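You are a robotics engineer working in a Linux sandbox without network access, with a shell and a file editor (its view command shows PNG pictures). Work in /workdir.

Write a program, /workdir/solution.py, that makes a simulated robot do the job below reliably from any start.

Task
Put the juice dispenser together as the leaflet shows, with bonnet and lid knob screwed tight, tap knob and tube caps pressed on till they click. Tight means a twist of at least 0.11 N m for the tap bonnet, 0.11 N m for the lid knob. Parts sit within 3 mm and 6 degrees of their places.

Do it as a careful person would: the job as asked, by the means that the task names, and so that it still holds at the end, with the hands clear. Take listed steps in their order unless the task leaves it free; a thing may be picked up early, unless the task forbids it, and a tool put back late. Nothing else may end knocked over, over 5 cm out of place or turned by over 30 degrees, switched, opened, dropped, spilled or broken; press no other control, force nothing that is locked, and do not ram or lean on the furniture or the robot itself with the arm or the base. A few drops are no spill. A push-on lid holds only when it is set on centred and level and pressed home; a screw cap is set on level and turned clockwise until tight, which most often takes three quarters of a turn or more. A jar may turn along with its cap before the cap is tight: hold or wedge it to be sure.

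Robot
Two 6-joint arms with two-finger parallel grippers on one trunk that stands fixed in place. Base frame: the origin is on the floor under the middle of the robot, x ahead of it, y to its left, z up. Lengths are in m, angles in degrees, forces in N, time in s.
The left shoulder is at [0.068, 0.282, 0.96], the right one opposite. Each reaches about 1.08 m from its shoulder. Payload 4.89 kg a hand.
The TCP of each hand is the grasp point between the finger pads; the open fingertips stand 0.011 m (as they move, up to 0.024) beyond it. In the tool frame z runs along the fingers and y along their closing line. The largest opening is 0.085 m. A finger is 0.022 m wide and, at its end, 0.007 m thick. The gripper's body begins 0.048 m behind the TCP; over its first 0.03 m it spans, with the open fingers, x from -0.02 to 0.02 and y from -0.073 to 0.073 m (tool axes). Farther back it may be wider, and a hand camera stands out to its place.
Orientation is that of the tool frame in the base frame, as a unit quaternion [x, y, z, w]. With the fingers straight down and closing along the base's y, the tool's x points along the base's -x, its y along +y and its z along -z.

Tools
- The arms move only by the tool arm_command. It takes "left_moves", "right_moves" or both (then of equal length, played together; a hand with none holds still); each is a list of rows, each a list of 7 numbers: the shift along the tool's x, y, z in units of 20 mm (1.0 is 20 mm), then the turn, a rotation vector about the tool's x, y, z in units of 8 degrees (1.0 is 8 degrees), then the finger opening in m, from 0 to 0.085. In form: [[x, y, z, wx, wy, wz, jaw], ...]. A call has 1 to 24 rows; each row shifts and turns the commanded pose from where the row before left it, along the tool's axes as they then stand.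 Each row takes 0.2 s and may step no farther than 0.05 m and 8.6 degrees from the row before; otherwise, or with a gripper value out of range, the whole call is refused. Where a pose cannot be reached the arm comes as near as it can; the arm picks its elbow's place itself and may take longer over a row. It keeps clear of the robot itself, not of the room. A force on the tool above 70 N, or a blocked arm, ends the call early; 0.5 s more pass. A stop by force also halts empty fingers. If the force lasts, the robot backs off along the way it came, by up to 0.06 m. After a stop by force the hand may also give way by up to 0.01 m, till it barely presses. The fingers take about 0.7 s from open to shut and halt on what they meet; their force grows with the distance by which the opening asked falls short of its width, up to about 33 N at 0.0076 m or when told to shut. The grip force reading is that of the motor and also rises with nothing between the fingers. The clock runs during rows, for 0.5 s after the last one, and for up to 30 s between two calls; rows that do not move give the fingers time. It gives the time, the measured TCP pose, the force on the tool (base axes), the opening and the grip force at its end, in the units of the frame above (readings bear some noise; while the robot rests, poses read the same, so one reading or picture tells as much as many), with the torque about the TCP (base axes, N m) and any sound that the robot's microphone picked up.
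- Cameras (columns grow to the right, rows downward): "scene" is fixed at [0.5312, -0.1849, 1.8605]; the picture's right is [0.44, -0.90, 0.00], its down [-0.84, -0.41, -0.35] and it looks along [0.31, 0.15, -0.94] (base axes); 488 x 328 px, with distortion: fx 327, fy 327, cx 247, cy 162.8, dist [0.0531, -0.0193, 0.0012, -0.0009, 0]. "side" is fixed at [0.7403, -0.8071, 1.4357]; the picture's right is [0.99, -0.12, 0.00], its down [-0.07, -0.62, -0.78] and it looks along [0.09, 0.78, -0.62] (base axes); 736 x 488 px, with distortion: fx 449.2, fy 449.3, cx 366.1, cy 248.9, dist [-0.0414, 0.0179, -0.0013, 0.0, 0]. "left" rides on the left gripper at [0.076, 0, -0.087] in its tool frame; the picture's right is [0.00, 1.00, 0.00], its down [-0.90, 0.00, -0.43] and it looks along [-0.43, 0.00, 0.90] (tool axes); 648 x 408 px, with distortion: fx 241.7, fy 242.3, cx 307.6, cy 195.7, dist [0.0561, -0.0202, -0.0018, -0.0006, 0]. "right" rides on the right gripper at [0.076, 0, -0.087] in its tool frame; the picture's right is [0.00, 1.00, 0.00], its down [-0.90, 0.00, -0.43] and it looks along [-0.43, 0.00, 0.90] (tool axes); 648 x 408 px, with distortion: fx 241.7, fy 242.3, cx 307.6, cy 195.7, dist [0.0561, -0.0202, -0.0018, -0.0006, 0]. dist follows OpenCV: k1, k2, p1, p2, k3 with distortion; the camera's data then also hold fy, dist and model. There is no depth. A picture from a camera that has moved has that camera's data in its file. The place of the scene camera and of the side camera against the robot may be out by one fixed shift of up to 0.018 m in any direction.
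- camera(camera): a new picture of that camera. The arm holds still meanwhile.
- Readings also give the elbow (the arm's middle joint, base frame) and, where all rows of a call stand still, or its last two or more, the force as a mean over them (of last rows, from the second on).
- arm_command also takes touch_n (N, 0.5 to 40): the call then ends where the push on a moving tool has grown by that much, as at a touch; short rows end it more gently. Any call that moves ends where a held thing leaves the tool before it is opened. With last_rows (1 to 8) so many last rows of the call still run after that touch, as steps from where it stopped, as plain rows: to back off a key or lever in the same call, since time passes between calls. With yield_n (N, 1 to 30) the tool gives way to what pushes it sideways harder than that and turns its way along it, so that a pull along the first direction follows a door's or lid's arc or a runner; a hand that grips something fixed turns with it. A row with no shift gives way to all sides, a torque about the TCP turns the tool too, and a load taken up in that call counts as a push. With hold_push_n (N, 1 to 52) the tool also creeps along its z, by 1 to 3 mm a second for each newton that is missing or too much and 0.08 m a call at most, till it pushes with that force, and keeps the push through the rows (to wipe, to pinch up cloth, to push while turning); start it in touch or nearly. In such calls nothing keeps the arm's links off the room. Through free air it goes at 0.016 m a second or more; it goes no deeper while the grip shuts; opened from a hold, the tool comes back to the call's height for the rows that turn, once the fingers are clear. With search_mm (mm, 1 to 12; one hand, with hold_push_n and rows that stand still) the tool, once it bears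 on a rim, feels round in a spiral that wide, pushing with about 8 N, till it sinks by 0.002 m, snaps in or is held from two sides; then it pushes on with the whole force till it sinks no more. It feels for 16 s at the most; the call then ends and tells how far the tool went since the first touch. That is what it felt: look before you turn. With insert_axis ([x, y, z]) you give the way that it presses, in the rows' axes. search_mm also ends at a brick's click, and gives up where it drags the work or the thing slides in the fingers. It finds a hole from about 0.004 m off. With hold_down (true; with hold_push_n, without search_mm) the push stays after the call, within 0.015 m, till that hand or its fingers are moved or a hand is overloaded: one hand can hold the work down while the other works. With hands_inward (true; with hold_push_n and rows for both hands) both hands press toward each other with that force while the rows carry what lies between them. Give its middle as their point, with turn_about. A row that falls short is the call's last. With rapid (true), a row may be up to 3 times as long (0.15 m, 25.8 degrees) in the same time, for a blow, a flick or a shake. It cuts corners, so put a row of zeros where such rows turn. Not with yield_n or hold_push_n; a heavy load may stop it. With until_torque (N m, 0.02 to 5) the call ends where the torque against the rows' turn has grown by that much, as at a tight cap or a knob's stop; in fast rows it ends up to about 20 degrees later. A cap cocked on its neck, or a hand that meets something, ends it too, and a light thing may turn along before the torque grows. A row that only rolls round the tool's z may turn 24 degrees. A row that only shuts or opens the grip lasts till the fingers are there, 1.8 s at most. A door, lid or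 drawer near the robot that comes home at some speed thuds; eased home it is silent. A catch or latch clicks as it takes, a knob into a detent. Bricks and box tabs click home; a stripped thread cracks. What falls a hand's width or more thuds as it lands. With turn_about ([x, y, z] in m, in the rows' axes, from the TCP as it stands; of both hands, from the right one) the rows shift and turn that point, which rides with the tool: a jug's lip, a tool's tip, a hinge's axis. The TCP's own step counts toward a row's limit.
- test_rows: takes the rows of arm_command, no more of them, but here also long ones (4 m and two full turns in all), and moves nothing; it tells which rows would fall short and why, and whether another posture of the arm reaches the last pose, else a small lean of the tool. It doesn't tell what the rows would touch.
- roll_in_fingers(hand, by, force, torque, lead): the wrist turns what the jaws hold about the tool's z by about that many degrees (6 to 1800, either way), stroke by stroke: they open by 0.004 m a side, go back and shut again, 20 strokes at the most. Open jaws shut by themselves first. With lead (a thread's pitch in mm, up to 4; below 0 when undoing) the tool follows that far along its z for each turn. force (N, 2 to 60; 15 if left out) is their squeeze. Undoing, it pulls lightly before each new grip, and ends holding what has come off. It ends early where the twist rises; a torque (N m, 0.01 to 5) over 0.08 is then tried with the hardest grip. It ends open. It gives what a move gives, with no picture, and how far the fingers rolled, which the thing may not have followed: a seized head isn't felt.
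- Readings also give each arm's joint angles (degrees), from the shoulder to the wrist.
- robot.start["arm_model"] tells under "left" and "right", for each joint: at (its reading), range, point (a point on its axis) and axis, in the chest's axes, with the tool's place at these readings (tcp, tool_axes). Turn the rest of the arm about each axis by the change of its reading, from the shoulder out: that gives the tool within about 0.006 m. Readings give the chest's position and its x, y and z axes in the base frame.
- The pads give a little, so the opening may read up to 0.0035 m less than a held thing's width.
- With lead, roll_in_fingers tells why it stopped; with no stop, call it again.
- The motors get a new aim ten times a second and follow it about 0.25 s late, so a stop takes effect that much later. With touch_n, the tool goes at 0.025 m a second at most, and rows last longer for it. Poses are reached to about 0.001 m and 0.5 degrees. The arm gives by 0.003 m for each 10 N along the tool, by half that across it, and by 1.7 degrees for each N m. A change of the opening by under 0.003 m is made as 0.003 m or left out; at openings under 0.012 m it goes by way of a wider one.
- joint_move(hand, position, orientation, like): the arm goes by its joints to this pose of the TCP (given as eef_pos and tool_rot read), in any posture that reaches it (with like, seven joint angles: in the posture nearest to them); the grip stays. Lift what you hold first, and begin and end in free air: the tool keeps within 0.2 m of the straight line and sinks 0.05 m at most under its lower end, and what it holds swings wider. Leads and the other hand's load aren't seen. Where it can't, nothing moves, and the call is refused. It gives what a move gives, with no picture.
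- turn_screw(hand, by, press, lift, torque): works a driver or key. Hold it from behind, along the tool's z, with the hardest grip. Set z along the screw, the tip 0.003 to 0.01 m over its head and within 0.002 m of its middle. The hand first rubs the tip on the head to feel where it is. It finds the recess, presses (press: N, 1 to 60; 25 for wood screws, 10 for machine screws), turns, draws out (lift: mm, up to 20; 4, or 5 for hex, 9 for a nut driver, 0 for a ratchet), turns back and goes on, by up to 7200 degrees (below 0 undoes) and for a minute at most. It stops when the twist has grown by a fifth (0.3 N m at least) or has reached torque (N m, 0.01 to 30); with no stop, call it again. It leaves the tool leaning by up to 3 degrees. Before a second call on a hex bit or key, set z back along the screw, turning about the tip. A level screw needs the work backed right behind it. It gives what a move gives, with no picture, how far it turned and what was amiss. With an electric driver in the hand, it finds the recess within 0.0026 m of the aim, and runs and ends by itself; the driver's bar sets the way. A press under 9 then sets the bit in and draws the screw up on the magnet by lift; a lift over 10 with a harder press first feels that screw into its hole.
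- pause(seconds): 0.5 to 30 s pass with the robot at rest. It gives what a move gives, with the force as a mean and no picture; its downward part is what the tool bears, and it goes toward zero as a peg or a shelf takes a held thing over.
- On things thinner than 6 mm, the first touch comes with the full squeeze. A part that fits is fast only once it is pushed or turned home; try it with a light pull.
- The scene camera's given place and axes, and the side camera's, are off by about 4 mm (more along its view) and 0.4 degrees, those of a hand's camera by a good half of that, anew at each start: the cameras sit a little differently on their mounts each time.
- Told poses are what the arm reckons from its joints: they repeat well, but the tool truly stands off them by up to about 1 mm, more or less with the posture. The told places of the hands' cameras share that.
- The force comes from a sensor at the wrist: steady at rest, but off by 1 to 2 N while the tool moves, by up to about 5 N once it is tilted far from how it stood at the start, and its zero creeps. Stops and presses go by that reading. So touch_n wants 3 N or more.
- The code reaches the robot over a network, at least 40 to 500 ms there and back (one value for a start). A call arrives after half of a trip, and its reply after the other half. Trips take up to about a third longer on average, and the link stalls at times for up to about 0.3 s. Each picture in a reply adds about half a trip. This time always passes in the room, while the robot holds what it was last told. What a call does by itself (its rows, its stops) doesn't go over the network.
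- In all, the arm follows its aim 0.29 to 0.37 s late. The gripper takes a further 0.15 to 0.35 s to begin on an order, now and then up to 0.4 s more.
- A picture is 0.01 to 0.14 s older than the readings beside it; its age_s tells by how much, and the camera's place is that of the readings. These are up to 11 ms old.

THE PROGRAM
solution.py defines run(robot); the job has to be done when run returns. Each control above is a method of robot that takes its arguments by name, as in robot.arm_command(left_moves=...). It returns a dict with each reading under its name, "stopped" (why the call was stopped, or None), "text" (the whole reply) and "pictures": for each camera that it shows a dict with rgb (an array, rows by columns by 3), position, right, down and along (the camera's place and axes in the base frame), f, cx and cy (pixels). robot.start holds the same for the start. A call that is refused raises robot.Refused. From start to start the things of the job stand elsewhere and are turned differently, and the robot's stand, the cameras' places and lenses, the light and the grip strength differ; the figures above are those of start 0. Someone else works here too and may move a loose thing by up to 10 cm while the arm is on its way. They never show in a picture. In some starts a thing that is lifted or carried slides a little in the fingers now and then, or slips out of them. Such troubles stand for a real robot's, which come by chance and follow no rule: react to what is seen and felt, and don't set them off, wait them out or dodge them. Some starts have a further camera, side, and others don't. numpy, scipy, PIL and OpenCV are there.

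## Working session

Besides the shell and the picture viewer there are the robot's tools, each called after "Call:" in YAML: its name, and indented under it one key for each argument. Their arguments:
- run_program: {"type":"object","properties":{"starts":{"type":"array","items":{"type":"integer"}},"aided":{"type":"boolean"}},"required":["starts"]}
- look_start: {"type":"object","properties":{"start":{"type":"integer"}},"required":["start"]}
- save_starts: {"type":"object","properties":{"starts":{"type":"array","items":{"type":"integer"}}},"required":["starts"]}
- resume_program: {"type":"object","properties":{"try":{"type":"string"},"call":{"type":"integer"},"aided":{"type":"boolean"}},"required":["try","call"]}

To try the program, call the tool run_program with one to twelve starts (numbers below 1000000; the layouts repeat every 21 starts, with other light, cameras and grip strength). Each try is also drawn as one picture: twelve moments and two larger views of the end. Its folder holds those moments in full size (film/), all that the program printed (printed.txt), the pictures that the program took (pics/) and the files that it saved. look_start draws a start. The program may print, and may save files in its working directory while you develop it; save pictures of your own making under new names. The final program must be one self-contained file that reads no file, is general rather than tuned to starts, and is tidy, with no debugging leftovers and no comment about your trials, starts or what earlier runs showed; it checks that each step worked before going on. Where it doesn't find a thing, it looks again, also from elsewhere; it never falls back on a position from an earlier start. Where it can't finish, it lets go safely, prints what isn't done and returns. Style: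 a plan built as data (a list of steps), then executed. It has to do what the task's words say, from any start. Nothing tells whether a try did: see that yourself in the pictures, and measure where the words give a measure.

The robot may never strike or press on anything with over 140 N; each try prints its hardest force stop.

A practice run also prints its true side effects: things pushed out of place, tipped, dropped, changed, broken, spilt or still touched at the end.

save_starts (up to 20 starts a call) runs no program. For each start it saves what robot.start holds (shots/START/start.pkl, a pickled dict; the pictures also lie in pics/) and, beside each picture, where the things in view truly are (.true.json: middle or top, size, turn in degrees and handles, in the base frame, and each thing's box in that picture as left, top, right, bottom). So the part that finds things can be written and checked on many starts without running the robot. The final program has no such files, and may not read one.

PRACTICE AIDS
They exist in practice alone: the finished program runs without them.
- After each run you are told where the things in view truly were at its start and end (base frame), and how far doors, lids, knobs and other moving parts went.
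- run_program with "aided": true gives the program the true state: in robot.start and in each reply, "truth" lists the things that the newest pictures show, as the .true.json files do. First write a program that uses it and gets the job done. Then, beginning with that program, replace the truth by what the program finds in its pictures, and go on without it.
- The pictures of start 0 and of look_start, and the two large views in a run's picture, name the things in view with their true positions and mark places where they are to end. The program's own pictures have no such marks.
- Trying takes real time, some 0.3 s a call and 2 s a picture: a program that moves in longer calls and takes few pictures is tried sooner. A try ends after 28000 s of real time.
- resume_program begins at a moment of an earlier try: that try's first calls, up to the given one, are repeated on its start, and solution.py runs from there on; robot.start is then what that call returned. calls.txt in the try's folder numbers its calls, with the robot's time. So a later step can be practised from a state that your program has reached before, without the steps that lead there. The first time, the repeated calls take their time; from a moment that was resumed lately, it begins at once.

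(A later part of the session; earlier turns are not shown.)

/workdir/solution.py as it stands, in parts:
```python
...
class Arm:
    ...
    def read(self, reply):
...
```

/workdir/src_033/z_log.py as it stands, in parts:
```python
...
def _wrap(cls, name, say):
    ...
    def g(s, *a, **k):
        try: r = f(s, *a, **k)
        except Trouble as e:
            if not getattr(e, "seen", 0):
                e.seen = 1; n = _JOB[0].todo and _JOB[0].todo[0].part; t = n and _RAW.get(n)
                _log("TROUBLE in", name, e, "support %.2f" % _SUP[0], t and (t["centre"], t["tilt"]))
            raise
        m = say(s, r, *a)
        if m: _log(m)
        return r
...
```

```bash
cd /workdir; cat src/a_core.py; sed -n 1,100p src/b_shapes.py; sed -n 135,200p src/b_shapes.py
```

```text
"""Assembles the juice dispenser as its leaflet shows.

Lengths are in metres and angles in degrees; the shapes of the parts alone are given in millimetres.
"""
import re
from contextlib import contextmanager
from copy import copy
from dataclasses import dataclass, replace
from functools import cache, cached_property
from itertools import chain, combinations, compress, islice, product

import cv2
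import numpy as np
from scipy.ndimage import maximum_filter1d
from scipy.spatial.transform import Rotation

MM = 0.001
UP = np.array([0.0, 0.0, 1.0])
TABLE_Z = 0.74
TABLE_HALF = np.array([0.35, 0.665])


class Trouble(Exception):
    """A step did not go as it should."""


# ---------------------------------------------------------------- poses

def rot(vector):
    """Rotation matrix of a rotation vector in degrees."""
    return Rotation.from_rotvec(np.array(vector, float), degrees=True).as_matrix()


def rotvec(matrix):
    return Rotation.from_matrix(matrix).as_rotvec(degrees=True)


def wrap(angle, period=360.0):
    return (angle + period / 2) % period - period / 2


def bearing(vector):
    return float(np.degrees(np.arctan2(vector[1], vector[0])))


def heading(angle):
    return np.array([np.cos(np.radians(angle)), np.sin(np.radians(angle)), 0.0])


def norm(vector, axis=-1):
    return np.linalg.norm(vector, axis=axis)


class Pose:
    """A rigid transform; `@` chains it with another or applies it to points."""

    def __init__(self, p=(0.0, 0.0, 0.0), R=None):
        self.p = np.array(p, float)
        self.R = np.eye(3) if R is None else R

    def __matmul__(self, other):
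        if isinstance(other, Pose):
            return Pose(self @ other.p, self.R @ other.R)
        return np.asarray(other, float) @ self.R.T + self.p

    def inv(self):
        return Pose(-self.p @ self.R, self.R.T)

    def shifted(self, shift):
        return Pose(self.p + shift, self.R)

    def raised(self, height):
        return self.shifted(height * UP)

    def turned(self, angle, centre=None):
        """Turned about the vertical through `centre`."""
        centre = self.p if centre is None else centre
        turn = rot(angle * UP)
        return Pose(centre + turn @ (self.p - centre), turn @ self.R)

    @property
    def yaw(self):
        return bearing((self.R[0, 0] + self.R[1, 1], self.R[1, 0] - self.R[0, 1]))

    @property
    def tilt(self):
        return float(np.degrees(np.arccos(np.clip(self.R[2, 2], -1, 1))))


def upright(x, y, z, yaw=0.0):
    return Pose((x, y, z), rot(yaw * UP))


DOWN = np.diag([-1.0, 1.0, -1.0])


def tool_rot(yaw, lean=0.0):
    """Fingers down, the camera looking toward `yaw`, the fingers leaning that way by `lean`."""
    return rot(yaw * UP) @ rot((0, -lean, 0)) @ DOWN


def tool_yaw(pose):
    return Pose(R=pose.R @ DOWN).yaw


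def between(a, b, step, turn, long_way=False):
    """Poses from a (left out) to b. The turn about the vertical is kept apart, so a load stays level."""
    yaw_a, yaw_b = tool_yaw(a), tool_yaw(b)
    spin = wrap(yaw_b - yaw_a)
    if long_way:
        spin -= 360 * np.sign(spin)
    lean_a, lean_b = rot(-yaw_a * UP) @ a.R, rot(-yaw_b * UP) @ b.R
    swing = rotvec(lean_b @ lean_a.T)
    count = int(max(1, np.ceil(norm(b.p - a.p) / step), np.ceil(np.hypot(spin, norm(swing)) / turn)))
    t = np.arange(1, count + 1)[:, None] / count
    turns = rot((yaw_a + t * spin) * UP) @ rot(t * swing) @ lean_a
    return [Pose(p, R) for p, R in zip(a.p + t * (b.p - a.p), turns)]


# ---------------------------------------------------------------- the arms' build

UPPER_ARM, FOREARM, WRIST_LINK, WRIST_OFFSET, TOOL_LENGTH = 0.425, 0.392, 0.1, 0.134, 0.242
OPEN = 0.085
CAMERA = (0.076, 0.0, -0.087)
STILL = (0, 0, 0, 0, 0, 0)


def arm_base(side):
    return np.array([0.06, 0.42 * side, 0.96])


def posture(side, poses):
    """Inverse kinematics with the elbow up.

    Gives for each pose the reach to spare, the last two joint angles and balls (x, y, z, radius) round the links.
    """
    p, R = np.array([q.p for q in poses]), np.array([q.R for q in poses])
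    base, z = arm_base(side), R[:, :, 2]
    wrist = p - TOOL_LENGTH * z - base
    radius = np.maximum(norm(wrist[:, :2]), 0.2)
    phi = np.arctan2(wrist[:, 1], wrist[:, 0]) + side * np.arcsin(WRIST_OFFSET / radius)
    out = np.c_[np.cos(phi), np.sin(phi), 0 * phi]
    across = np.cross(UP, out)
    link = np.cross(z, across)
    bend = np.degrees(np.arctan2(norm(link), -side * (z * across).sum(1)))
    link /= np.maximum(norm(link), 1e-6)[:, None]
    roll = np.degrees(np.arctan2((np.cross(link, R[:, :, 0]) * z).sum(1), -(link * R[:, :, 0]).sum(1)))
    inner = wrist - WRIST_LINK * link
    ahead, above = (inner * out).sum(1), inner[:, 2]
    span = np.hypot(ahead, above)
    cosine = (UPPER_ARM ** 2 + span ** 2 - FOREARM ** 2) / (2 * UPPER_ARM * span)
    lift = np.arctan2(above, ahead) + np.arccos(np.clip(cosine, -1, 1))
    elbow = UPPER_ARM * (np.cos(lift)[:, None] * out + np.sin(lift)[:, None] * UP)
    fore = inner + side * 0.127 * across
    links = [(wrist, 0.055), ((wrist + inner) / 2, 0.048), (inner, 0.055), (inner - 0.02 * link, 0.055),
             ((inner + fore) / 2, 0.048), (fore + side * 0.01 * across, 0.058), (elbow, 0.075),
             (elbow - side * 0.13 * across, 0.075)]
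    links += [(fore + t * (elbow - fore), 0.047) for t in np.linspace(0.15, 0.85, 6)]
    balls = np.stack([np.c_[base + at, np.full(len(p), r)] for at, r in links], 1)
    return UPPER_ARM + FOREARM - span, bend, roll, balls


def tip_reach(opening):
    """How far the fingertips stand beyond the TCP."""
    return np.sqrt(0.0575 ** 2 - (opening / 2 - 0.0057) ** 2) - 0.033


def hand_balls(opening):
    """Balls (x, y, z, radius) round the hand, the block on its back and its camera, in the tool frame."""
    w, tip = opening / 2 / MM, tip_reach(opening) / MM
    quarter = [(7.5, w + 3.5, tip - 4, 4), (7.5, w + 3.5, tip - 15, 4), (7.5, w + 3.5, tip - 28, 4),
               (2, w + 9, tip - 18, 6), (2, w + 10, tip - 33, 8), (8, w + 25.5, tip - 51, 7.5),
               (12, w + 7.5, tip - 44.5, 8), (8, (w + 85) / 2, (tip - 120) / 2, 8),
               (7, 60, -70, 9), (7, 60, -85, 9), (6, 40, -80, 14), (10, 18, -88, 20), (27, 8, -92, 11)]
    balls = [(a * x, b * y, z, r) for x, y, z, r in quarter for a in (-1, 1) for b in (-1, 1)]
    balls += [(-49, y, z, 7) for y, z in [*product((-11, 11), (-89, -102, -115)), (0, -89)]]
    balls += [(0, 0, -118, 41), (0, 0, -150, 43), (0, 0, -190, 45), (81, 0, -98, 32), (52, 0, -120, 22)]
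    return np.array(balls, float) * MM


# ---------------------------------------------------------------- the parts' shapes

@dataclass
class Solid:
    """An upright cylinder, cone or box in a part's frame (mm): hollow if it has a wall, open below if a mouth."""
    z0: float
    z1: float
    r: float = 0.0
    half: tuple = (0.0, 0.0)
    at: tuple = (0.0, 0.0)
    wall: float = 0.0
    taper: float = 0.0
    mouth: float = 0.0
    edges: str = "top foot side"
    opaque: bool = True

    def radius(self, z):
        return self.r - self.taper * np.clip((self.z1 - z) / (self.z1 - self.z0), 0, 1)

    def distance(self, points):
        """Signed distance of points in the part's frame (m)."""
        q = np.abs(points[..., :2] / MM - self.at) - self.half
        flat = norm(np.maximum(q, 0)) + np.minimum(q.max(-1), 0) - self.radius(points[..., 2] / MM)
        if self.wall:
            flat = np.maximum(flat, -flat - self.wall)
        high = np.abs(points[..., 2] / MM - (self.z0 + self.z1) / 2) - (self.z1 - self.z0) / 2
        return (np.hypot(np.maximum(flat, 0), np.maximum(high, 0)) + np.minimum(np.maximum(flat, high), 0)) * MM

    def rim(self, z, inset=0.0):
        """Points with tangents along a level outline."""
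        if self.r:
            count = int(np.clip(self.r * 0.8 + 16, 12, 72)) // 4 * 4
            a = (np.arange(count) + 0.5) * 2 * np.pi / count
            out = np.c_[np.cos(a), np.sin(a)]
            flat, tangent = (self.radius(z) - inset) * out, out[:, ::-1] * (-1, 1)
        else:
            corners = np.array([(1, 1), (-1, 1), (-1, -1), (1, -1)]) * np.subtract(self.half, inset)
            sides = [(a, b, int(np.clip(length / 3, 0, 20))) for a, b, length in
                     zip(corners, np.roll(corners, -1, 0), 2 * self.half)]
            flat = np.vstack([np.linspace(a, b, n + 2)[1:-1] for a, b, n in sides])
            tangent = np.vstack([np.tile((b - a) / norm(b - a), (n, 1)) for a, b, n in sides])
        return np.c_[flat + self.at, np.full(len(flat), z), tangent, np.zeros(len(flat))]

    def flanks(self, eye):
        """Points with tangents along the upright outlines that an eye (mm) sees."""
        heights = np.linspace(self.z0, self.z1, 2 + int(np.clip((self.z1 - self.z0) / 4, 2, 10)))[1:-1]
        if not self.r:
            feet = np.array(list(product((-1, 1), repeat=2))) * self.half + self.at
            return np.array([[*foot, z, *UP] for foot in feet for z in heights])
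        slope, to_eye = self.taper / (self.z1 - self.z0), eye[:2] - self.at
        cosine = (self.r + slope * (eye[2] - self.z1)) / max(norm(to_eye), 1e-6)
        ways = [heading(bearing(to_eye) + sign * np.degrees(np.arccos(np.clip(cosine, -1, 1)))) for sign in (-1, 1)]
        points = [[*(self.at + self.radius(z) * way[:2]), z, *(UP + slope * way)] for way in ways for z in heights]
        return np.array(points)[:len(points) if abs(cosine) < 1 else 0]

    def brow(self, eye):
        """What an eye (mm) sees of a rounded top rim: the stretch that faces away from it."""
        rim = self.rim(self.z1)
        return rim[((rim[:, :2] - self.at) * (rim[:, :2] - eye[:2])).sum(1) > 0]

    def outline(self, eye):
        makers = {"top": lambda: self.rim(self.z1), "brow": lambda: self.brow(eye / MM), "foot": lambda: self.rim(self.z0),
                  "bore": lambda: self.rim(self.z1, self.wall), "side": lambda: self.flanks(eye / MM)}
        mouth = self.rim(self.z0, self.r - self.mouth) if self.mouth else np.zeros((0, 6))
        return np.vstack([mouth] + [makers[edge]() for edge in self.edges.split()])


def tube(radius):
    return [Solid(2, 112, radius, wall=3.2, edges="top bore foot side"), Solid(0, 2, radius, taper=1.5, edges="foot"),
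            Solid(1, 108, radius - 2, edges="")]


# Each frame lies in the middle of the part's foot (stand and tank: on the tank's axis), x toward the front.
SHAPES = {
    "stand": [Solid(0.5, 11.5, half=(127.5, 84.3), at=(43.4, 0), edges="top foot"),
              Solid(11.5, 16.6, half=(31.4, 53.5), at=(130, 0), wall=2.5, edges="top bore"),
              Solid(11.5, 105, 57.8, edges="side"), Solid(105, 112, 81, edges=""),
              Solid(112, 126, 81, wall=5.4, edges="top bore")],
    "pan": [Solid(0, 19.8, half=(27.9, 49.9), wall=2.8, edges="top bore foot side"),
            Solid(0, 4, half=(27, 49), edges="")],
    "grate": [Solid(12, 15.3, half=(24.2, 46), edges="top"),
              *(Solid(15.3, 30.5, half=(10.6, 1.2), at=(0, y), edges="top side") for y in (44.7, -44.7)),
              *(Solid(0, 12, half=(24, 2.4), at=(0, y), edges="foot") for y in (43.6, -43.6))],
    "tank": [Solid(0.8, 134.8, 74.9, wall=3.7, edges="top bore foot", opaque=False),
             Solid(4, 25.7, 23.6, at=(0, -34), wall=3.3, edges="top bore"),
             Solid(4, 25.7, 19.6, at=(0, 36), wall=3.3, edges="top bore"),
             Solid(11.7, 45.7, 14.9, at=(125, 0), wall=4.5, edges="top bore foot side"),
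             Solid(15, 30, half=(18, 7), at=(93, 0), edges="")],
    "plunger": [Solid(0.5, 24, 10), Solid(24, 57.3, 2.9, edges="top side")],
    "bonnet": [Solid(0, 15.9, 20, wall=16.6, mouth=15.2, edges="top bore foot side")],
    "tap knob": [Solid(0, 10.5, 8.7, mouth=3.3, edges="foot side"), Solid(10.5, 16, 12.5, taper=3.8, edges="side"),
                 Solid(16, 23.8, 12.4, edges="brow side"), Solid(23.8, 25.7, 11.1, edges="top", opaque=False)],
    "ice tube": tube(19.9),
    "infuser": tube(15.9),
    "ice cap": [Solid(0, 14.4, 23.3, mouth=20.3)],
    "infuser cap": [Solid(0, 14.4, 19.3, mouth=16.3)],
    "lid": [Solid(8, 11.5, 76.6, edges="top"), Solid(0, 8, 70, edges=""), Solid(12, 25.7, 13.9),
            Solid(25.7, 37.8, 2.7, edges="top side")],
    "lid knob": [Solid(0, 16.6, 11, mouth=3.3, edges="foot side"), Solid(16.6, 26.8, 16.8)],
    "leaflet": [Solid(-3, 0, half=(150, 212), at=(150, 0), edges="top")],
    return Pose(2 * middle(name), rot(ON_HEAD))


def heights(name, pose):
    """Of the part's lowest and highest point."""
    z = (pose @ hull(name))[:, 2]
    return z.min(), z.max()


def grounded(name, pose):
    return pose.raised(TABLE_Z - heights(name, pose)[0])


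def resting(name, R):
    """The pose of a part, turned by R, that lies on the level of the origin with its middle above it."""
    pose = Pose(-R @ middle(name), R)
    return pose.raised(-heights(name, pose)[0]) if pose.tilt > 0.1 else Pose(R=R)


def rests(name):
    return [resting(name, rot(turn)) for turn in [(0, 0, 0), *TUMBLES.get(name, [ON_SIDE, ON_HEAD])]]


def distance_to(name, pose, points):
    local = pose.inv() @ points
    return np.min([solid.distance(local) for solid in SHAPES[name]], 0)


@cache
def extent(name):
    """How far the part reaches from its frame's origin."""
    return max(np.hypot(norm(np.abs(solid.at) + solid.half) + solid.r, solid.z1) for solid in SHAPES[name]) * MM


@cache
def own_balls(name):
    """Balls round a part, in its own frame."""
    balls = [[*point / MM, 0] for point in hull(name)]
    for solid in SHAPES[name]:
        size = np.array([solid.half[0] + solid.r, solid.half[1] + solid.r, (solid.z1 - solid.z0) / 2])
        radius = np.clip(size.min(), 4, 12)
        inner = np.maximum(size - radius, 0)
        for z in np.linspace(-inner[2], inner[2], 1 + int(np.ceil(inner[2] / 12))):
            count = 1 + int(np.ceil(inner[:2].max() / 4))
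            for a in np.linspace(0, 360, count, endpoint=False) if solid.r else ():
                balls.append([*(solid.at + inner[0] * heading(a)[:2]), z + solid.z0 + size[2], radius])
            for i, j in product((-1, 0, 1), repeat=2) if not solid.r else ():
                balls.append([*(solid.at + inner[:2] * (i, j)), z + solid.z0 + size[2], radius])
    return np.unique(np.array(balls), axis=0) * MM


def balls_round(name, pose):
    return np.c_[pose @ own_balls(name)[:, :3], own_balls(name)[:, 3]]


def gap_between(name, pose, other, other_pose):
    balls = balls_round(name, pose)
    return (distance_to(other, other_pose, balls[:, :3]) - balls[:, 3]).min()
```

```bash
cd /workdir; cat src/d_motion.py src/e_grasps.py
```

```text
# ---------------------------------------------------------------- the room and the arms

class Room:
    """Where the table and the things on it are, which parts sit on which and which may have tipped over,
    and whether all that is known for sure."""

    def __init__(self, table):
        self.table = table
        self.things = {}
        self.hosts = {}
        self.upset = set()
        self.known = False

    def without(self, *names):
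        return {name: pose for name, pose in self.things.items() if name not in names}

    def stack(self, name, pose):
        """A thing at that pose, with all the parts that sit on it: {name: pose}."""
        stack = {name: pose}
        for part, host in self.hosts.items():
            if host == name:
                stack.update(self.stack(part, pose @ self.things[name].inv() @ self.things[part]))
        return stack

    def move(self, name, pose):
        self.things.update(self.stack(name, pose))

    def sights(self, name, pose, views):
        """What the views would show of that stack: (view, outline in the thing's frame) pairs."""
        stack = self.stack(name, pose)
        things = {**self.things, **stack}
        sights = [(view, np.vstack([placed(pose.inv() @ at, seen_outline(part, at, view, things))
                                    for part, at in stack.items()])) for view in views]
        return [(view, outline) for view, outline in sights if len(outline) >= 8]

    @contextmanager
    def imagined(self):
        """Whatever is changed within is undone afterwards."""
        real = self.things, self.hosts
        self.things, self.hosts = dict(self.things), dict(self.hosts)
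        try:
            yield
        finally:
            self.things, self.hosts = real

    def holds(self, points, margin=0.0):
        """Whether the points lie over the table."""
        return bool((np.abs((self.table.inv() @ points)[..., :2]) < TABLE_HALF - margin).all())

    def fits(self, name, pose):
        """Whether the part could be there: clear of the others, and not inside one that is hollow."""
        skip = ("table", "leaflet", *self.stack(name, pose))
        inside = any(norm(other.p - pose.p) < (0.075 if part == "tank" else 0.012) for part, other in self.without(*skip).items())
        return not inside and self.clearance(balls_round(name, pose), skip).min() > -0.008

    def clearance(self, balls, skip=()):
        """For each ball, the gap to the nearest of table, walls and things."""
        centres, radii = balls[..., :3], balls[..., 3]
        local = self.table.inv() @ centres
        gap = np.minimum(TABLE_HALF[0] + 0.02 - local[..., 0], TABLE_HALF[1] + 0.24 + local[..., 1])
        if "table" not in skip:
            gap = np.minimum(gap, local[..., 2])
        for name, pose in self.things.items():
            if name not in skip:
                near = norm(centres - pose.p) < extent(name) + radii + 0.1
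                gap[near] = np.minimum(gap[near], distance_to(name, pose, centres[near]))
        return gap - radii

    def skyline(self, *skip):
        """A height above every part, wherever it may have been moved to."""
        tops = [heights(name, pose)[1] for name, pose in self.without("leaflet", *skip).items()]
        return max([heights("tank", self.table)[1], *tops]) + 0.015


def apart(first, second):
    """Gaps between each posture of one arm and each of the other, both given as rows of balls."""
    a, b = first[:, None, -19:, None], second[None, :, None, -19:]
    return (norm(a[..., :3] - b[..., :3]) - a[..., 3] - b[..., 3]).min((2, 3))


class Arm:
    def __init__(self, robot, name, room):
        self.robot, self.name, self.room = robot, name, room
        self.side = 1 if name == "left" else -1
        self.home = self.station = Pose((0.35, 0.39 * self.side, 1.11), tool_rot(0))
        self.other = None
        self.mount = None
        self.jaw = OPEN
        self.load = self.in_hand = self.source = None
        self.clicked = False
        self.read(robot.start)
        self.aim = self.first = self.pose

    def read(self, reply):
        self.stopped = reply.get("stopped")
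        self.pose = Pose(reply[self.name + "_eef_pos"], Rotation.from_quat(reply[self.name + "_tool_rot"]).as_matrix())
        self.force = np.array(reply[self.name + "_contact_force"], float)
        self.torque = np.array(reply[self.name + "_torque"], float)
        self.width = reply[self.name + "_gripper_width"]
        self.clicked |= bool(re.search("heard.*(snap|click)", reply.get("text", "")))
        if self.load:
            self.room.things[self.load] = self.pose @ self.in_hand
            if self.width < 0.0008 or "left the tool" in (self.stopped or ""):
                lost, self.load, self.aim = self.load, None, self.pose
                self.room.things[lost] = grounded(lost, self.room.things[lost])
                self.room.upset.add(lost)
                raise Trouble(f"the {lost} slipped out of the fingers")

    def send(self, rows, **options):
        """Plays rows and keeps track of the commanded pose. Tells why they were stopped, if they were."""
        moves = {self.name + "_moves": [[float(v) for v in (*row, self.jaw)] for row in rows]}
        self.read(self.robot.arm_command(**moves, **options))
        for row in rows:
            self.aim = self.aim @ Pose(0.02 * np.array(row[:3]), rot(8 * np.array(row[3:])))
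        off, turn = self.pose.p - self.aim.p, rotvec(self.pose.R @ self.aim.R.T)
        share = 1.0 if self.stopped or norm(off) > 0.001 or norm(turn) > 0.6 else 0.3
        self.aim = Pose(self.aim.p + share * off, rot(share * turn) @ self.aim.R)
        return self.stopped

    def follow(self, poses, **options):
        for k in range(0, len(poses), 24):
            steps = [a.inv() @ b for a, b in zip([self.aim] + poses[k:], poses[k:k + 24])]
            if self.send([[*step.p / 0.02, *rotvec(step.R) / 8] for step in steps], **options):
                break
        return self.stopped

    def line(self, goal, step=0.02):
        if self.follow(between(self.aim, goal, step, 8)):
            raise Trouble(f"the {self.name} arm met something")

    def feel(self, goal, force, step=0.005):
        """Goes slowly toward the goal. Tells whether it met something."""
        return bool(self.follow(between(self.aim, goal, step, 8), touch_n=force))

    def set_jaw(self, opening):
        if opening != self.jaw:
            self.jaw = opening
            self.send([STILL] * 2)
            self.aim = self.pose

    def picture(self):
        self.read(self.robot.pause(seconds=0.5))
        self.aim = self.pose
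        return self.robot.camera(camera=self.name)["pictures"][self.name]

    def look(self):
        return View(self.picture(), self.pose, self.width, self.mount)

    def reaches(self, poses, spare=0.008):
        reach, bend, roll, _ = posture(self.side, poses)
        return (reach > spare) & (np.abs(roll) < 170) & (bend > 20) & (bend < 160)

    def balls(self, poses, opening, loaded=False):
        """For each pose, balls round the load, the hand and the arm."""
        balls = hand_balls(opening)
        if loaded:
            balls = np.vstack([balls_round(self.load, self.in_hand), balls])
        hand = np.array([np.c_[pose @ balls[:, :3], balls[:, 3]] for pose in poses])
        return np.concatenate([hand, posture(self.side, poses)[3]], 1)

    def ball_gaps(self, poses, opening, skip=(), loaded=False):
        balls = self.balls(poses, opening, loaded)
        to_other = apart(balls, self.other.balls([self.other.station], OPEN))[:, 0] - 0.03
        return np.c_[self.room.clearance(balls, skip), to_other]

    def gaps(self, poses):
        """For each pose, the smallest gap between the arm as it is now and anything else."""
        return self.ball_gaps(poses, max(self.jaw, self.width), (self.load,), bool(self.load)).min(1)

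    def lowest(self, poses):
        """For each pose, the height of the lowest point of hand and load."""
        balls = self.balls(poses, max(self.jaw, self.width), bool(self.load))
        return (balls[..., 2] - balls[..., 3]).min(1)

    def at_heights(self, poses, levels, slant=False):
        """The poses moved to those heights, straight or along the fingers, and drawn in to stay within reach."""
        poses = [pose.shifted((z - pose.p[2]) * (pose.R[:, 2] / pose.R[2, 2] if slant and z > pose.p[2] else UP))
                 for pose, z in zip(poses, levels)]
        for _ in range(6):
            lacks = 0.005 - posture(self.side, poses)[0]
            if lacks.max() < 0.001:
                break
            poses = [pose.shifted(1.1 * max(lack, 0) * heading(bearing(arm_base(self.side) - pose.p)))
                     for pose, lack in zip(poses, lacks)]
        return poses

    def rise(self, height):
        self.line(self.at_heights([self.aim], [self.aim.p[2] + height])[0], 0.01)

    def track(self, goal, bulge):
        """Poses from here to the goal along a bow that bulges sideways by that much, without the wrist wrapping."""
        for long_way in (False, True):
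            poses = [self.aim] + between(self.aim, goal, 0.03 if self.load else 0.04, 8, long_way)
            if np.abs(np.diff(posture(self.side, poses)[2])).max() < 90:
                break
        aside = bulge * heading(bearing(goal.p - self.aim.p) + 90)
        return [pose.shifted(np.sin(t) * aside) for pose, t in zip(poses, np.linspace(0, np.pi, len(poses)))]

    def way_over(self, track, margin, slant):
        """Poses that follow the track, rising once to clear all by the margin. None if they cannot.

        A load is carried no higher than need be; an empty hand stays above all parts.
        """
        start, goal = track[0], track[-1]
        own = np.array([pose.p[2] for pose in track])
        levels = own - self.lowest(track) + TABLE_Z + 0.025
        if not (self.load and self.room.known):
            levels = np.maximum(own - self.lowest(track) + self.room.skyline(self.load), own)
        levels[[0, -1]] = np.maximum(levels, own)[[0, -1]]
        blocked = np.arange(len(track))
        while len(blocked) and levels.max() < 1.4:
            blocked = blocked[self.gaps(self.at_heights([track[k] for k in blocked], levels[blocked], slant)) < margin]
            levels[blocked] += 0.015
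        levels = maximum_filter1d(levels, 3)
        levels = np.minimum(np.maximum.accumulate(levels), np.maximum.accumulate(levels[::-1])[::-1])
        up, down = np.arange(own[0], levels[0], 0.04)[1:], np.arange(own[-1], levels[-1], 0.04)[:0:-1]
        stops = [start, *self.at_heights([start] * len(up) + track + [goal] * len(down), [*up, *levels, *down], slant), goal]
        poses = [pose for a, b in zip(stops, stops[1:]) if b is goal or norm(b.p - a.p) > 0.001 or b.R is not a.R
                 for pose in between(a, b, 3 * margin, 8.3)]
        wanted = np.full(len(poses), 0.003)
        for end, gap in zip((start, goal), self.gaps([start, goal])):
            wanted = np.minimum(wanted, [gap - 0.002 + max(norm(pose.p - end.p) - 0.13, 0) for pose in poses])
        free = not len(blocked) and (posture(self.side, poses)[0] > 0).all() and (self.gaps(poses) > wanted).all()
        return poses if free else None

    def hazard(self, poses):
        """How bad it would be to lose the load on this way: high up, near the table's edge or over the tank."""
        places = np.array([pose @ self.in_hand.p for pose in poses])
        over_tank = norm((places - self.room.things["tank"].p)[:, :2]) < 0.09
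        near_edge = np.array([not self.room.holds(place, 0.07) for place in places])
        return (places[:, 2] - TABLE_Z + 0.08 + 0.3 * over_tank + 0.3 * near_edge).sum()

    def route(self, goal):
        """Poses of a free way to the goal, or None."""
        bulges = norm((goal.p - self.aim.p)[:2]) * np.array([0, 0.2, -0.2, 0.4, -0.4])
        for margin, slant in product((0.016, 0.006), (False, True)):
            ways = filter(None, (self.way_over(self.track(goal, bulge), margin, slant) for bulge in bulges))
            way = min(ways, key=self.hazard, default=None) if self.load else next(ways, None)
            if way:
                return way
        return None

    def travel(self, goal):
        """Goes to the goal by a free way, feeling its way where it ends among the parts."""
        if self.other.station is self.other.home and goal is not self.home:
            self.other.park()
        poses = self.route(goal)
        if not poses:
            raise Trouble(f"the {self.name} arm finds no free way")
        open_air = self.lowest(poses) > self.room.skyline(self.load) - 0.002
        if self.load and self.room.known:
            open_air |= np.array([norm((pose.p - goal.p)[:2]) > 0.06 for pose in poses])
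        fast = np.flatnonzero([True, *open_air])[-1]
        if self.follow(poses[:fast]) or self.follow(poses[fast:], touch_n=8):
            raise Trouble(f"the {self.name} arm met something on its way")

    def back_off(self):
        """Feels its way a little toward where there is more room."""
        ways = [between(self.aim, self.aim.shifted(shift).raised(0.03), 0.01, 8) for shift in shift_grid((50, 50, 0), 50)]
        self.follow(max(ways, key=lambda way: self.reaches(way, 0).mean() + self.gaps(way).mean()), touch_n=6)

    def park(self):
        if norm(self.pose.p - self.home.p) > 0.02:
            if not self.route(self.home):
                self.back_off()
            self.travel(self.home)


# ---------------------------------------------------------------- grasps

@dataclass(frozen=True)
class Grip:
    """How a part is held (mm, in its frame, or in that of the part on its head if `flipped`).

    The fingertips reach down to `tips`. When they lean, their lower corners reach to `floor`, and they go some way
    `past` the part's axis. At `spots` off that axis the fingers close along the radius, or turned from it by `turn`.
    """
    width: float
    tips: float
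    floor: float
    spots: tuple = ((0, 0),)
    turn: float = 0.0
    lean: int = 90
    past: float = 3.5
    flipped: bool = False

    @property
    def opening(self):
        return max(self.width + 16, 22) * MM


def rim_spots(radius, angles):
    return tuple(tuple(radius * heading(angle)[:2]) for angle in angles)


def end_spots(y):
    return (0, y), (0, -y)


def either_way_up(grip, **changes):
    return [grip, replace(grip, flipped=True, **changes)]


GRIPS = {
    "stand": [Grip(5.4, 114.5, 114.5, rim_spots(78.6, range(30, 331, 15)), lean=30)],
    "pan": [Grip(2.8, 8, 6, end_spots(48.6)), *either_way_up(Grip(56, 4, 2.5, end_spots(32), 90))],
    "grate": [Grip(2.4, 19, 18, end_spots(44.6)), *either_way_up(Grip(48.6, 4, 2.5, end_spots(28), 90))],
    "tank": [Grip(3.7, 103, 103, rim_spots(73.2, range(0, 360, 15)), lean=30, past=14)],
    "plunger": [Grip(6, 38, 31, past=2.5), Grip(20, 42, 30, past=3, flipped=True)],
    "bonnet": either_way_up(Grip(40, 2.5, 2.5)),
    "tap knob": either_way_up(Grip(24.5, 8, 2.5), tips=2.5),
    "ice tube": either_way_up(Grip(40, 85, 74, past=8)),
    "infuser": either_way_up(Grip(32, 85, 74, past=8)),
    "ice cap": either_way_up(Grip(46.6, 2.5, 2.5)),
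    "infuser cap": either_way_up(Grip(38.6, 2.5, 2.5)),
    "lid": [Grip(28, 14.5, 14.5)],
    "lid knob": either_way_up(Grip(33.6, 10, 2.5), tips=2.5),
}


@dataclass
class Grasp:
    """A tool pose in a part's frame. Grasps of one kind differ only by the part's symmetry."""
    grip: Grip
    lean: float
    kind: tuple
    pose: Pose


@cache
def grasps(name):
    found = []
    for number, grip in enumerate(GRIPS[name]):
        frame = end_for_end(name) if grip.flipped else Pose()
        for spot, lean in product(grip.spots, sorted(range(-grip.lean, grip.lean + 1, 10), key=abs)):
            sine, cosine = abs(np.sin(np.radians(lean))), np.cos(np.radians(lean))
            lift = max(11 * sine - (grip.tips - grip.floor), 0)
            yaws = range(0, 360, 15) if is_round(name) else bearing(spot) + grip.turn + np.array([90, -90])
            for way, yaw in enumerate(yaws):
                R = tool_rot(yaw, lean)
                tips = (*spot, grip.tips + lift) + np.sign(lean) * max(lift * cosine, grip.past) * sine * heading(yaw)
                kind = (number, lean, way, spot)[:2 if is_round(name) else 3 if len(grip.spots) == 2 else 4]
                found.append(Grasp(grip, lean, kind, frame @ Pose(tips * MM - tip_reach(grip.width * MM) * R[:, 2], R)))
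    return found


def standoff(name, pose):
    """How far above its grasp the hand looks at the part."""
    return min(np.ptp(heights(name, pose)), 0.032) + 0.023


def crowding(gaps):
    """A cost for each row of gaps round the hand."""
    lack = np.maximum(0.015 - gaps, 0) ** 2
    return 2e4 * lack.max(1) + 4e3 * lack.sum(1)


def strain(arm, tools):
    """A cost for each pose, by how near it is to the arm's limits."""
    spare, _, roll, _ = posture(arm.side, tools)
    return np.abs(roll) / 180 + 50 * np.maximum(0.03 - spare, 0)


def usable_grasps(arm, name, pose, rise):
    """The grasps by which the arm can hold the part at that pose and raise it that far, as (cost, grasp) pairs."""
    for grip in GRIPS[name]:
        hand = hand_balls(grip.width * MM)
        options = [(grasp, pose @ grasp.pose) for grasp in grasps(name) if grasp.grip is grip]
        options = [(grasp, tool) for grasp, tool in options if tool.R[2, 2] < -0.45 and abs(tool.R[2, 1]) < 0.45
                   and (hand[:, :3] @ tool.R[2] - hand[:, 3]).min() + tool.p[2] > TABLE_Z + 0.001]
        for height in (0, rise):
            options = options and list(compress(options, arm.reaches([tool.raised(height) for _, tool in options])))
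        if not options:
            continue
        tools = [tool for _, tool in options]
        gaps = np.min([arm.ball_gaps([tool.raised(height) for tool in tools], opening, (name, "table"))
                       for height, opening in [(0, grip.width * MM), *product((0, 0.025, 0.06), [grip.opening])]], 0)
        for (grasp, tool), cost, gap in zip(options, crowding(gaps) + strain(arm, tools), gaps.min(1)):
            if gap > 0.001:
                yield cost + (180 - tool.tilt) / 8 + 20 * abs(tool.R[2, 1]) + grip.turn / 30, grasp
```

```bash
cd /workdir; cat src/c_wfind.py; cat > unused.py <<'E'
import ast,re,collections
s=open('solution.py').read();t=ast.parse(s)
loads=collections.Counter()
for n in ast.walk(t):
    if isinstance(n,ast.Name) and isinstance(n.ctx,ast.Load): loads[n.id]+=1
    if isinstance(n,ast.Attribute) and isinstance(n.ctx,ast.Load): loads[n.attr]+=1
    if isinstance(n,ast.Constant) and isinstance(n.value,str): loads[n.value]+=1
for n in ast.walk(t):
    if isinstance(n,(ast.FunctionDef,ast.ClassDef)) and not loads[n.name] and not n.name.startswith('__'): print('def',n.name)
    if isinstance(n,ast.Name) and isinstance(n.ctx,ast.Store) and not loads[n.id] and n.id!='_': print('var',n.id,n.lineno)
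    if isinstance(n,ast.Attribute) and isinstance(n.ctx,ast.Store) and not loads[n.attr]: print('attr',n.attr,n.lineno)
    if isinstance(n,ast.alias) and not loads[n.asname or n.name]: print('import',n.name)
    if isinstance(n,ast.FunctionDef):
        L={m.id for m in ast.walk(n) if isinstance(m,ast.Name) and isinstance(m.ctx,ast.Load)}
        S={m.id for m in ast.walk(n) if isinstance(m,ast.Name) and isinstance(m.ctx,ast.Store)}|{a.arg for a in n.args.args}
        if S-L-{'_','self'}: print('local',n.name,S-L-{'_','self'})
print('long lines',[(i+1,len(l)) for i,l in enumerate(s.split('\n')) if len(l)>120])
E
python3 unused.py
```

```text
# ---------------------------------------------------------------- finding things

# For each part, the lowest and highest (red - green, blue - green, brightness) of its top, in logarithms.
TINTS = {
    "tap knob": ((0.5, -0.5, -0.8), (1.6, 0.1, 0.6)),
    "ice cap": ((-1.2, 0.2, -0.8), (-0.25, 0.9, 0.7)),
    "infuser cap": ((-1.1, -1.4, -0.8), (-0.3, -0.45, 0.6)),
    "lid knob": ((-0.45, -0.5, -3.0), (0.25, 0.25, -0.4)),
    "ice tube": ((-0.45, -0.9, -3.5), (0.5, 0.2, -1.1)),
    "infuser": ((-0.1, -0.45, -0.8), (0.15, 0.1, 0.4)),
    "pan": ((-0.12, -0.15, -0.6), (0.08, 0.15, 0.4)),
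    "bonnet": ((-0.1, -0.27, -0.4), (0.1, 0.1, 1.2)),
    "plunger": ((-0.08, -0.2, 0.2), (0.1, 0.1, 1.2)),
}
CELL, BORDER = 0.002, 100


def tint_match(name, pose, views, others):
    """How well the part's colour suits it (0 to 1)."""
    if name not in TINTS or name == "ice tube" and pose.tilt > 30:
        return 1.0
    solid = max(SHAPES[name], key=lambda s: s.r + s.half[0])
    height = solid.z1 - (solid.z1 - solid.z0) * pose.tilt / 180
    spots = pose @ (solid.rim(height, 0.45 * (solid.r + solid.half[0]))[:, :3] * MM)
    tints = []
    for view in views:
        pixels = view.project(spots)
        shown = view.sees(pixels) & unhidden(spots, view.pose.p, others)
        if shown.mean() > 0.5:
            red, green, blue = np.log(np.median(view.sample(view.rgb, pixels)[shown], 0) + 10)
            tints.append((red - green, blue - green, (red + green + blue) / 3 - view.level))
    if not tints:
        return 0.5
    tint = np.median(tints, 0)
    leeway = (0.08, 0.12, 0.25 if pose.tilt < 3 else 0.6)
    return float(np.exp(-0.5 * norm((tint - np.clip(tint, *TINTS[name])) / leeway) ** 2))


def level_outline(name, pose):
    """What shows from straight above of a part's more or less level edges."""
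    eye = 0.6 * UP
    outline = placed(pose, whole_outline(name, pose, eye))
    return outline[(np.abs(outline[:, 5]) < 0.6) & unhidden(outline[:, :3], eye, {name: pose})]


def propped(name, rest, most):
    """A rest, and the same tilted by up to that angle as if propped on something."""
    half = np.abs((hull(name) - middle(name)) @ rest.R.T).max(0)
    about_y, about_x = (np.linspace(-most, most, 1 + 2 * round(np.radians(most) * h / 0.007)) for h in half[:2])
    about_y, about_x = about_y * (len(about_y) > 1), about_x * (len(about_x) > 1 and not is_round(name))
    turns = {(abs(x), abs(y) if rest.tilt % 180 < 1 else y, 0) for x in about_x for y in about_y}
    return [resting(name, rot(turn) @ rest.R) for turn in sorted(turns)]


def settled(name, pose):
    """The pose lying plainly on the table if it is near that. A round part's y axis is made level."""
    centre = pose @ middle(name)
    if is_round(name):
        R = rot(bearing(pose.R[:, 2]) * UP) @ rot((0, pose.tilt, 0))
        pose = Pose(centre - R @ middle(name), R)
    for rest, half_turn in product(rests(name), (0, 180)):
        turn = Pose(R=pose.R @ rot(half_turn * UP) @ rest.R.T)
        plain = upright(*centre[:2], TABLE_Z, turn.yaw) @ rest
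        if turn.tilt < 12 and heights(name, pose)[1] < heights(name, plain)[1] + 0.006:
            return plain
    return pose


@dataclass
class Find:
    """A pose of a part, how well the pictures bear it out (0 to 1), and how much speaks for it in all."""
    pose: Pose
    merit: float
    evidence: float


class Chart:
    """Edges that several views agree on, in level planes over a patch of the table.

    What the `known` things ({name: pose}) cover is left out. Colours count only in views from `overhead`.
    """

    def __init__(self, views, room, frame, half, known, overhead=True):
        self.views, self.room, self.frame, self.known, self.overhead = views, room, frame, known, overhead
        self.axes = [np.arange(-h, h, CELL) for h in half]
        self.shape = len(self.axes[1]), len(self.axes[0])
        self.planes = {}

    def colour_blind(self):
        """The same chart for a polished part, which may mirror any colour."""
        chart = copy(self)
        chart.overhead = False
        return chart

    @cached_property
    def covers(self):
        """For each view and pixel: how high the tallest known thing is that shows there."""
        covers = [np.zeros(view.clear.shape, np.float32) for view in self.views]
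        bodies = [pose @ (np.vstack([solid.rim(solid.z0), solid.rim(solid.z1)])[:, :3] * MM)
                  for name, pose in self.known.items() for solid in SHAPES[name] if solid.opaque]
        for body, (view, cover) in product(sorted(bodies, key=lambda b: b[:, 2].max()), zip(self.views, covers)):
            cv2.fillConvexPoly(cover, cv2.convexHull(view.project(body).astype(np.int32)), body[:, 2].max())
        return [cv2.dilate(cover, np.ones((3, 3))) for cover in covers]

    def plane(self, level):
        if level not in self.planes:
            grid = self.frame @ np.stack(np.meshgrid(*self.axes, [level * 2 * CELL]), -1)[:, :, 0]
            total, weights = 0.0, 0.15
            for view, cover in zip(self.views, self.covers):
                pixels = view.project(grid)
                shown = view.sees(pixels) & (view.sample(cover, pixels, cv2.INTER_NEAREST) < grid[..., 2] + 0.006)
                steep = np.maximum((view.pose.p[2] - grid[..., 2]) / norm(grid - view.pose.p), 0) ** 3
                weight = (steep * cv2.erode(shown.astype(np.uint8), np.ones((3, 3))))[..., None]
                total, weights = total + weight * edge_grain(view.sample(view.rgb, pixels), 0.04), weights + weight
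            self.planes[level] = [np.pad(np.float32(total / weights)[..., k], BORDER) for k in (0, 1)]
        return self.planes[level]

    def response(self, outline, corner=(0, 0), shape=None):
        """How well an outline (chart's axes) is borne out with its origin at each cell, or at those of a window."""
        height, width = shape or self.shape
        score = np.zeros((height, width), np.float32)
        cells = np.round(outline[:, :3] / CELL / (1, 1, 2)).astype(int) + (corner[1] + BORDER, corner[0] + BORDER, 0)
        for (column, row, level), weights in zip(cells, -doubled(outline[:, 3:]) / len(outline)):
            for plane, weight in zip(self.plane(level), weights):
                cv2.scaleAdd(plane[row:row + height, column:column + width], weight, score, score)
        return score

    def peaks(self, outlines):
        """The cells over the table where one of the outlines fits, the best first: (cell, place, which outline)."""
        best, which = np.full(self.shape, -1.0, np.float32), np.zeros(self.shape, int)
        for k, outline in enumerate(outlines):
            score = self.response(outline)
            which[score > best] = k
            best = np.maximum(best, score)
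        cells = np.argwhere(best == cv2.dilate(best, np.ones((9, 9))))
        for row, column in cells[np.argsort(-best[tuple(cells.T)])[:300]]:
            place = self.frame @ Pose((self.axes[0][column], self.axes[1][row], 0))
            if self.room.holds(place.p):
                yield (row, column), place, which[row, column]

    def candidates(self, name, ways):
        """Free poses of a part that lies in one of these ways, turned anyhow, the likeliest first."""
        options = []
        for way in ways:
            outline = level_outline(name, way)
            circles = np.abs((outline[:, :2] * outline[:, 3:5]).sum(1)) < 1e-6
            if circles.mean() > 0.2 and way.tilt % 180 < 1:
                options.append((way, outline[circles]))
                continue
            for yaw in np.linspace(0, 360, int(norm(outline[:, :2]).max() / MM * 1.3), endpoint=False):
                turn = upright(0, 0, 0, yaw)
                options.append((turn @ way, placed(turn, outline[::1 + len(outline) // 60])))
        for cell, place, k in self.peaks([outline for _, outline in options]):
            pose = options[k][0]
            if name in BODY:
                pose = max((upright(0, 0, 0, yaw) for yaw in np.arange(0, 360, 1.5)),
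                           key=lambda turn: self.response(placed(turn, outline[~circles]), cell, (1, 1)))
            if self.frame.p[2] > TABLE_Z + 0.1 or self.room.fits(name, place @ pose):
                yield place @ pose

    def nearest_views(self, pose):
        views = [view for view in self.views if view.sees(view.project(pose.p[None]))[0]]
        return sorted(views, key=lambda view: norm(view.pose.p - pose.p))[:4]

    def tint(self, name, pose, others):
        return tint_match(name, pose, self.nearest_views(pose), others) if self.overhead else 1.0

    def judge(self, name, pose, rise=0.0, tilt=0.0):
        """Fits a pose to the views nearest to it, letting it rise (mm) and tilt by about that much."""
        sights = self.room.sights(name, pose, self.nearest_views(pose))
        if not sights:
            return Find(pose, 0.0, 0.0)
        pose, support = fit_outline(pose, sights, (4, 4, rise, tilt, tilt, 4 * turnable(name, pose)))
        shown = max(len(outline) / len(whole_outline(name, pose, view.pose.p)) for view, outline in sights)
        merit = support * min(1.0, 2.5 * shown) * (0.3 + 0.7 * self.tint(name, pose, self.room.without(name)))
        return Find(pose, merit, (merit - 0.3) * sum(len(outline) for _, outline in sights))

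    def standing(self, name):
        """The best find of a part that stands upright on the table."""
        poses = list(islice(self.candidates(name, [Pose()]), 8))
        if name in self.room.hosts.values():
            last = self.room.things[name]
            sights = self.room.sights(name, last, self.nearest_views(last))
            poses.append(best_match(last, sights, shift_grid((110, 110, 0), 2.5)))
        return max((self.judge(name, pose) for pose in poses or [self.frame]), key=lambda find: find.merit)

    def lying(self, name, floors, tilt):
        """Finds of a part that lies anyhow on one of these floors, the best first."""
        finds = []
        for rest, floor in product(rests(name), floors):
            ways = [way.raised(floor) for way in propped(name, rest, tilt)]
            poses = (pose for pose in self.candidates(name, ways) if self.tint(name, pose, {}) > 0.1)
            finds += [self.judge(name, pose, 2, 3) for pose in islice(poses, 4)]
        finds = [find for find in finds if heights(name, find.pose)[0] > TABLE_Z - 0.005]
        return sorted(finds, key=lambda find: -find.evidence)


local find_leaflet {'score'}
def run
long lines [(242, 123), (477, 121), (908, 130), (1072, 125), (1114, 122), (1347, 131), (1454, 124), (1456, 125), (1460, 124), (1472, 123), (1572, 123), (1671, 121), (1686, 124), (1706, 121), (1708, 131), (1780, 122), (2043, 122)]
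```

```bash
cd /workdir; for d in runs/02[5-9]_* runs/03[02]_*; do [ -f $d/log.txt ] || continue; awk -v d=$d '/FORCED/{f=1} /slipped out/{ if(!f) print d, $0; f=0}' $d/log.txt; done | sed 's/TROUBLE in//; s/slipped out of the fingers//; s/runs\///' | cut -c1-150; cat src/y_drop.py
```

```text
027_start102 [587 p101 1106]  send the ice cap  support 0.79 ([0.716, 0.088, 0.747], 0)
027_start106 [360 p57 673]  send the ice tube  support 0.88 ([0.886, 0.001, 0.76], 90)
027_start95 [527 p90 932]  send the lid  support 0.57 ([0.885, -0.167, 0.759], 0)
027_start98 [91 p22 170]  send the bonnet  support 0.76 ([0.836, 0.025, 0.803], 0)
027_start98 [191 p45 366]  pick the pan  support 0.84 ([0.71, -0.174, 0.75], 0)
027_start98 [436 p104 963]  send the pan  support 0.79 ([0.84, -0.133, 0.75], 0)
029_start109 [125 p28 264]  send the pan  support 0.72 ([0.932, -0.45, 0.75], 0)
029_start109 [782 p100 1362]  send the pan  support 0.72 ([0.966, 0.331, 0.807], 0)
029_start109 [1392 p205 2716]  send the infuser  support 0.87 ([0.688, 0.301, 0.756], 90)
029_start111 [579 p151 1458]  send the ice tube  support 0.72 ([1.03, -0.084, 0.76], 90)
029_start113 [53 p16 95]  send the lid  support 0.71 ([0.814, 0.257, 0.803], 0)
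029_start113 [891 p197 1823]  send the lid  support 0.71 ([0.77, 0.163, 0.998], 0)
029_start114 [477 p85 864]  send the plunger  support 0.59 ([0.778, 0.19, 0.75], 90)
029_start114 [1056 p205 2442]  send the ice tube  support 0.80 ([0.999, 0.259, 0.796], 0)
030_start132 [87 p22 181]  send the pan  support 0.84 ([0.655, -0.181, 0.76], 12)
030_start132 [822 p173 1766]  send the lid knob  support 0.73 ([0.637, -0.185, 0.757], 96)
032_start130 [409 p97 899]  send the tank  support 0.70 ([0.964, 0.332, 0.807], 0)
032_start130 [772 p146 1595]  send the infuser  support 0.83 ([0.765, 0.324, 0.796], 0)
032_start138 [481 p83 942]  send the lid  support 0.66 ([0.691, -0.016, 0.784], 22)
032_start139 [131 p30 255]  send the grate  support 0.68 ([0.767, -0.25, 0.756], 0)
032_start139 [397 p97 810]  send the plunger  support 0.52 ([0.766, 0.006, 0.75], 90)
032_start139 [578 p136 1286]  send the bonnet  support 0.70 ([0.756, 0.388, 0.748], 0)
032_start140 [230 p49 503]  send the bonnet  support 0.67 ([0.721, -0.147, 0.748], 0)
032_start140 [322 p70 751]  send the bonnet  support 0.85 ([0.677, -0.16, 0.748], 0)
032_start142 [345 p85 635]  send the plunger  support 0.61 ([0.797, -0.349, 0.75], 90)
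032_start142 [739 p152 1499]  send the ice cap  support 0.78 ([0.769, 0.006, 0.747], 0)
# practice only: open the fingers during some carries to rehearse the recovery
_LIMIT = 5500; _DROPS = {}
def _dropper(r, k, kw):
    if not _JOB or k != "arm_command": return kw
    if not _DROPS:
        rng = np.random.default_rng(int(abs(_JOB[0].arms[0].first.p[0]) * 1e6) + int(r.start["pictures"]["scene"]["f"] * 10))
        _DROPS.update({n: int(rng.integers(1, 14)) for n in rng.choice([n for n in SEATS if n != "tank"], 3, replace=False)}, x=0)
    for a in _JOB[0].arms:
        rows = kw.get(a.name + "_moves")
        if rows and a.load in _DROPS and len(rows) > 7 and "touch_n" not in kw:
            j = min(_DROPS.pop(a.load), int(len(rows) * 0.55)); _log("FORCED", a.load, j, len(rows))
            w = a.width + 0.012
            kw[a.name + "_moves"] = rows[:j] + [[*x[:6], w] for x in rows[j:j + 2]] + [[0] * 6 + [w]] * 3 + [[0] * 7] * 3
    return kw
_HOOK.append(_dropper)
```

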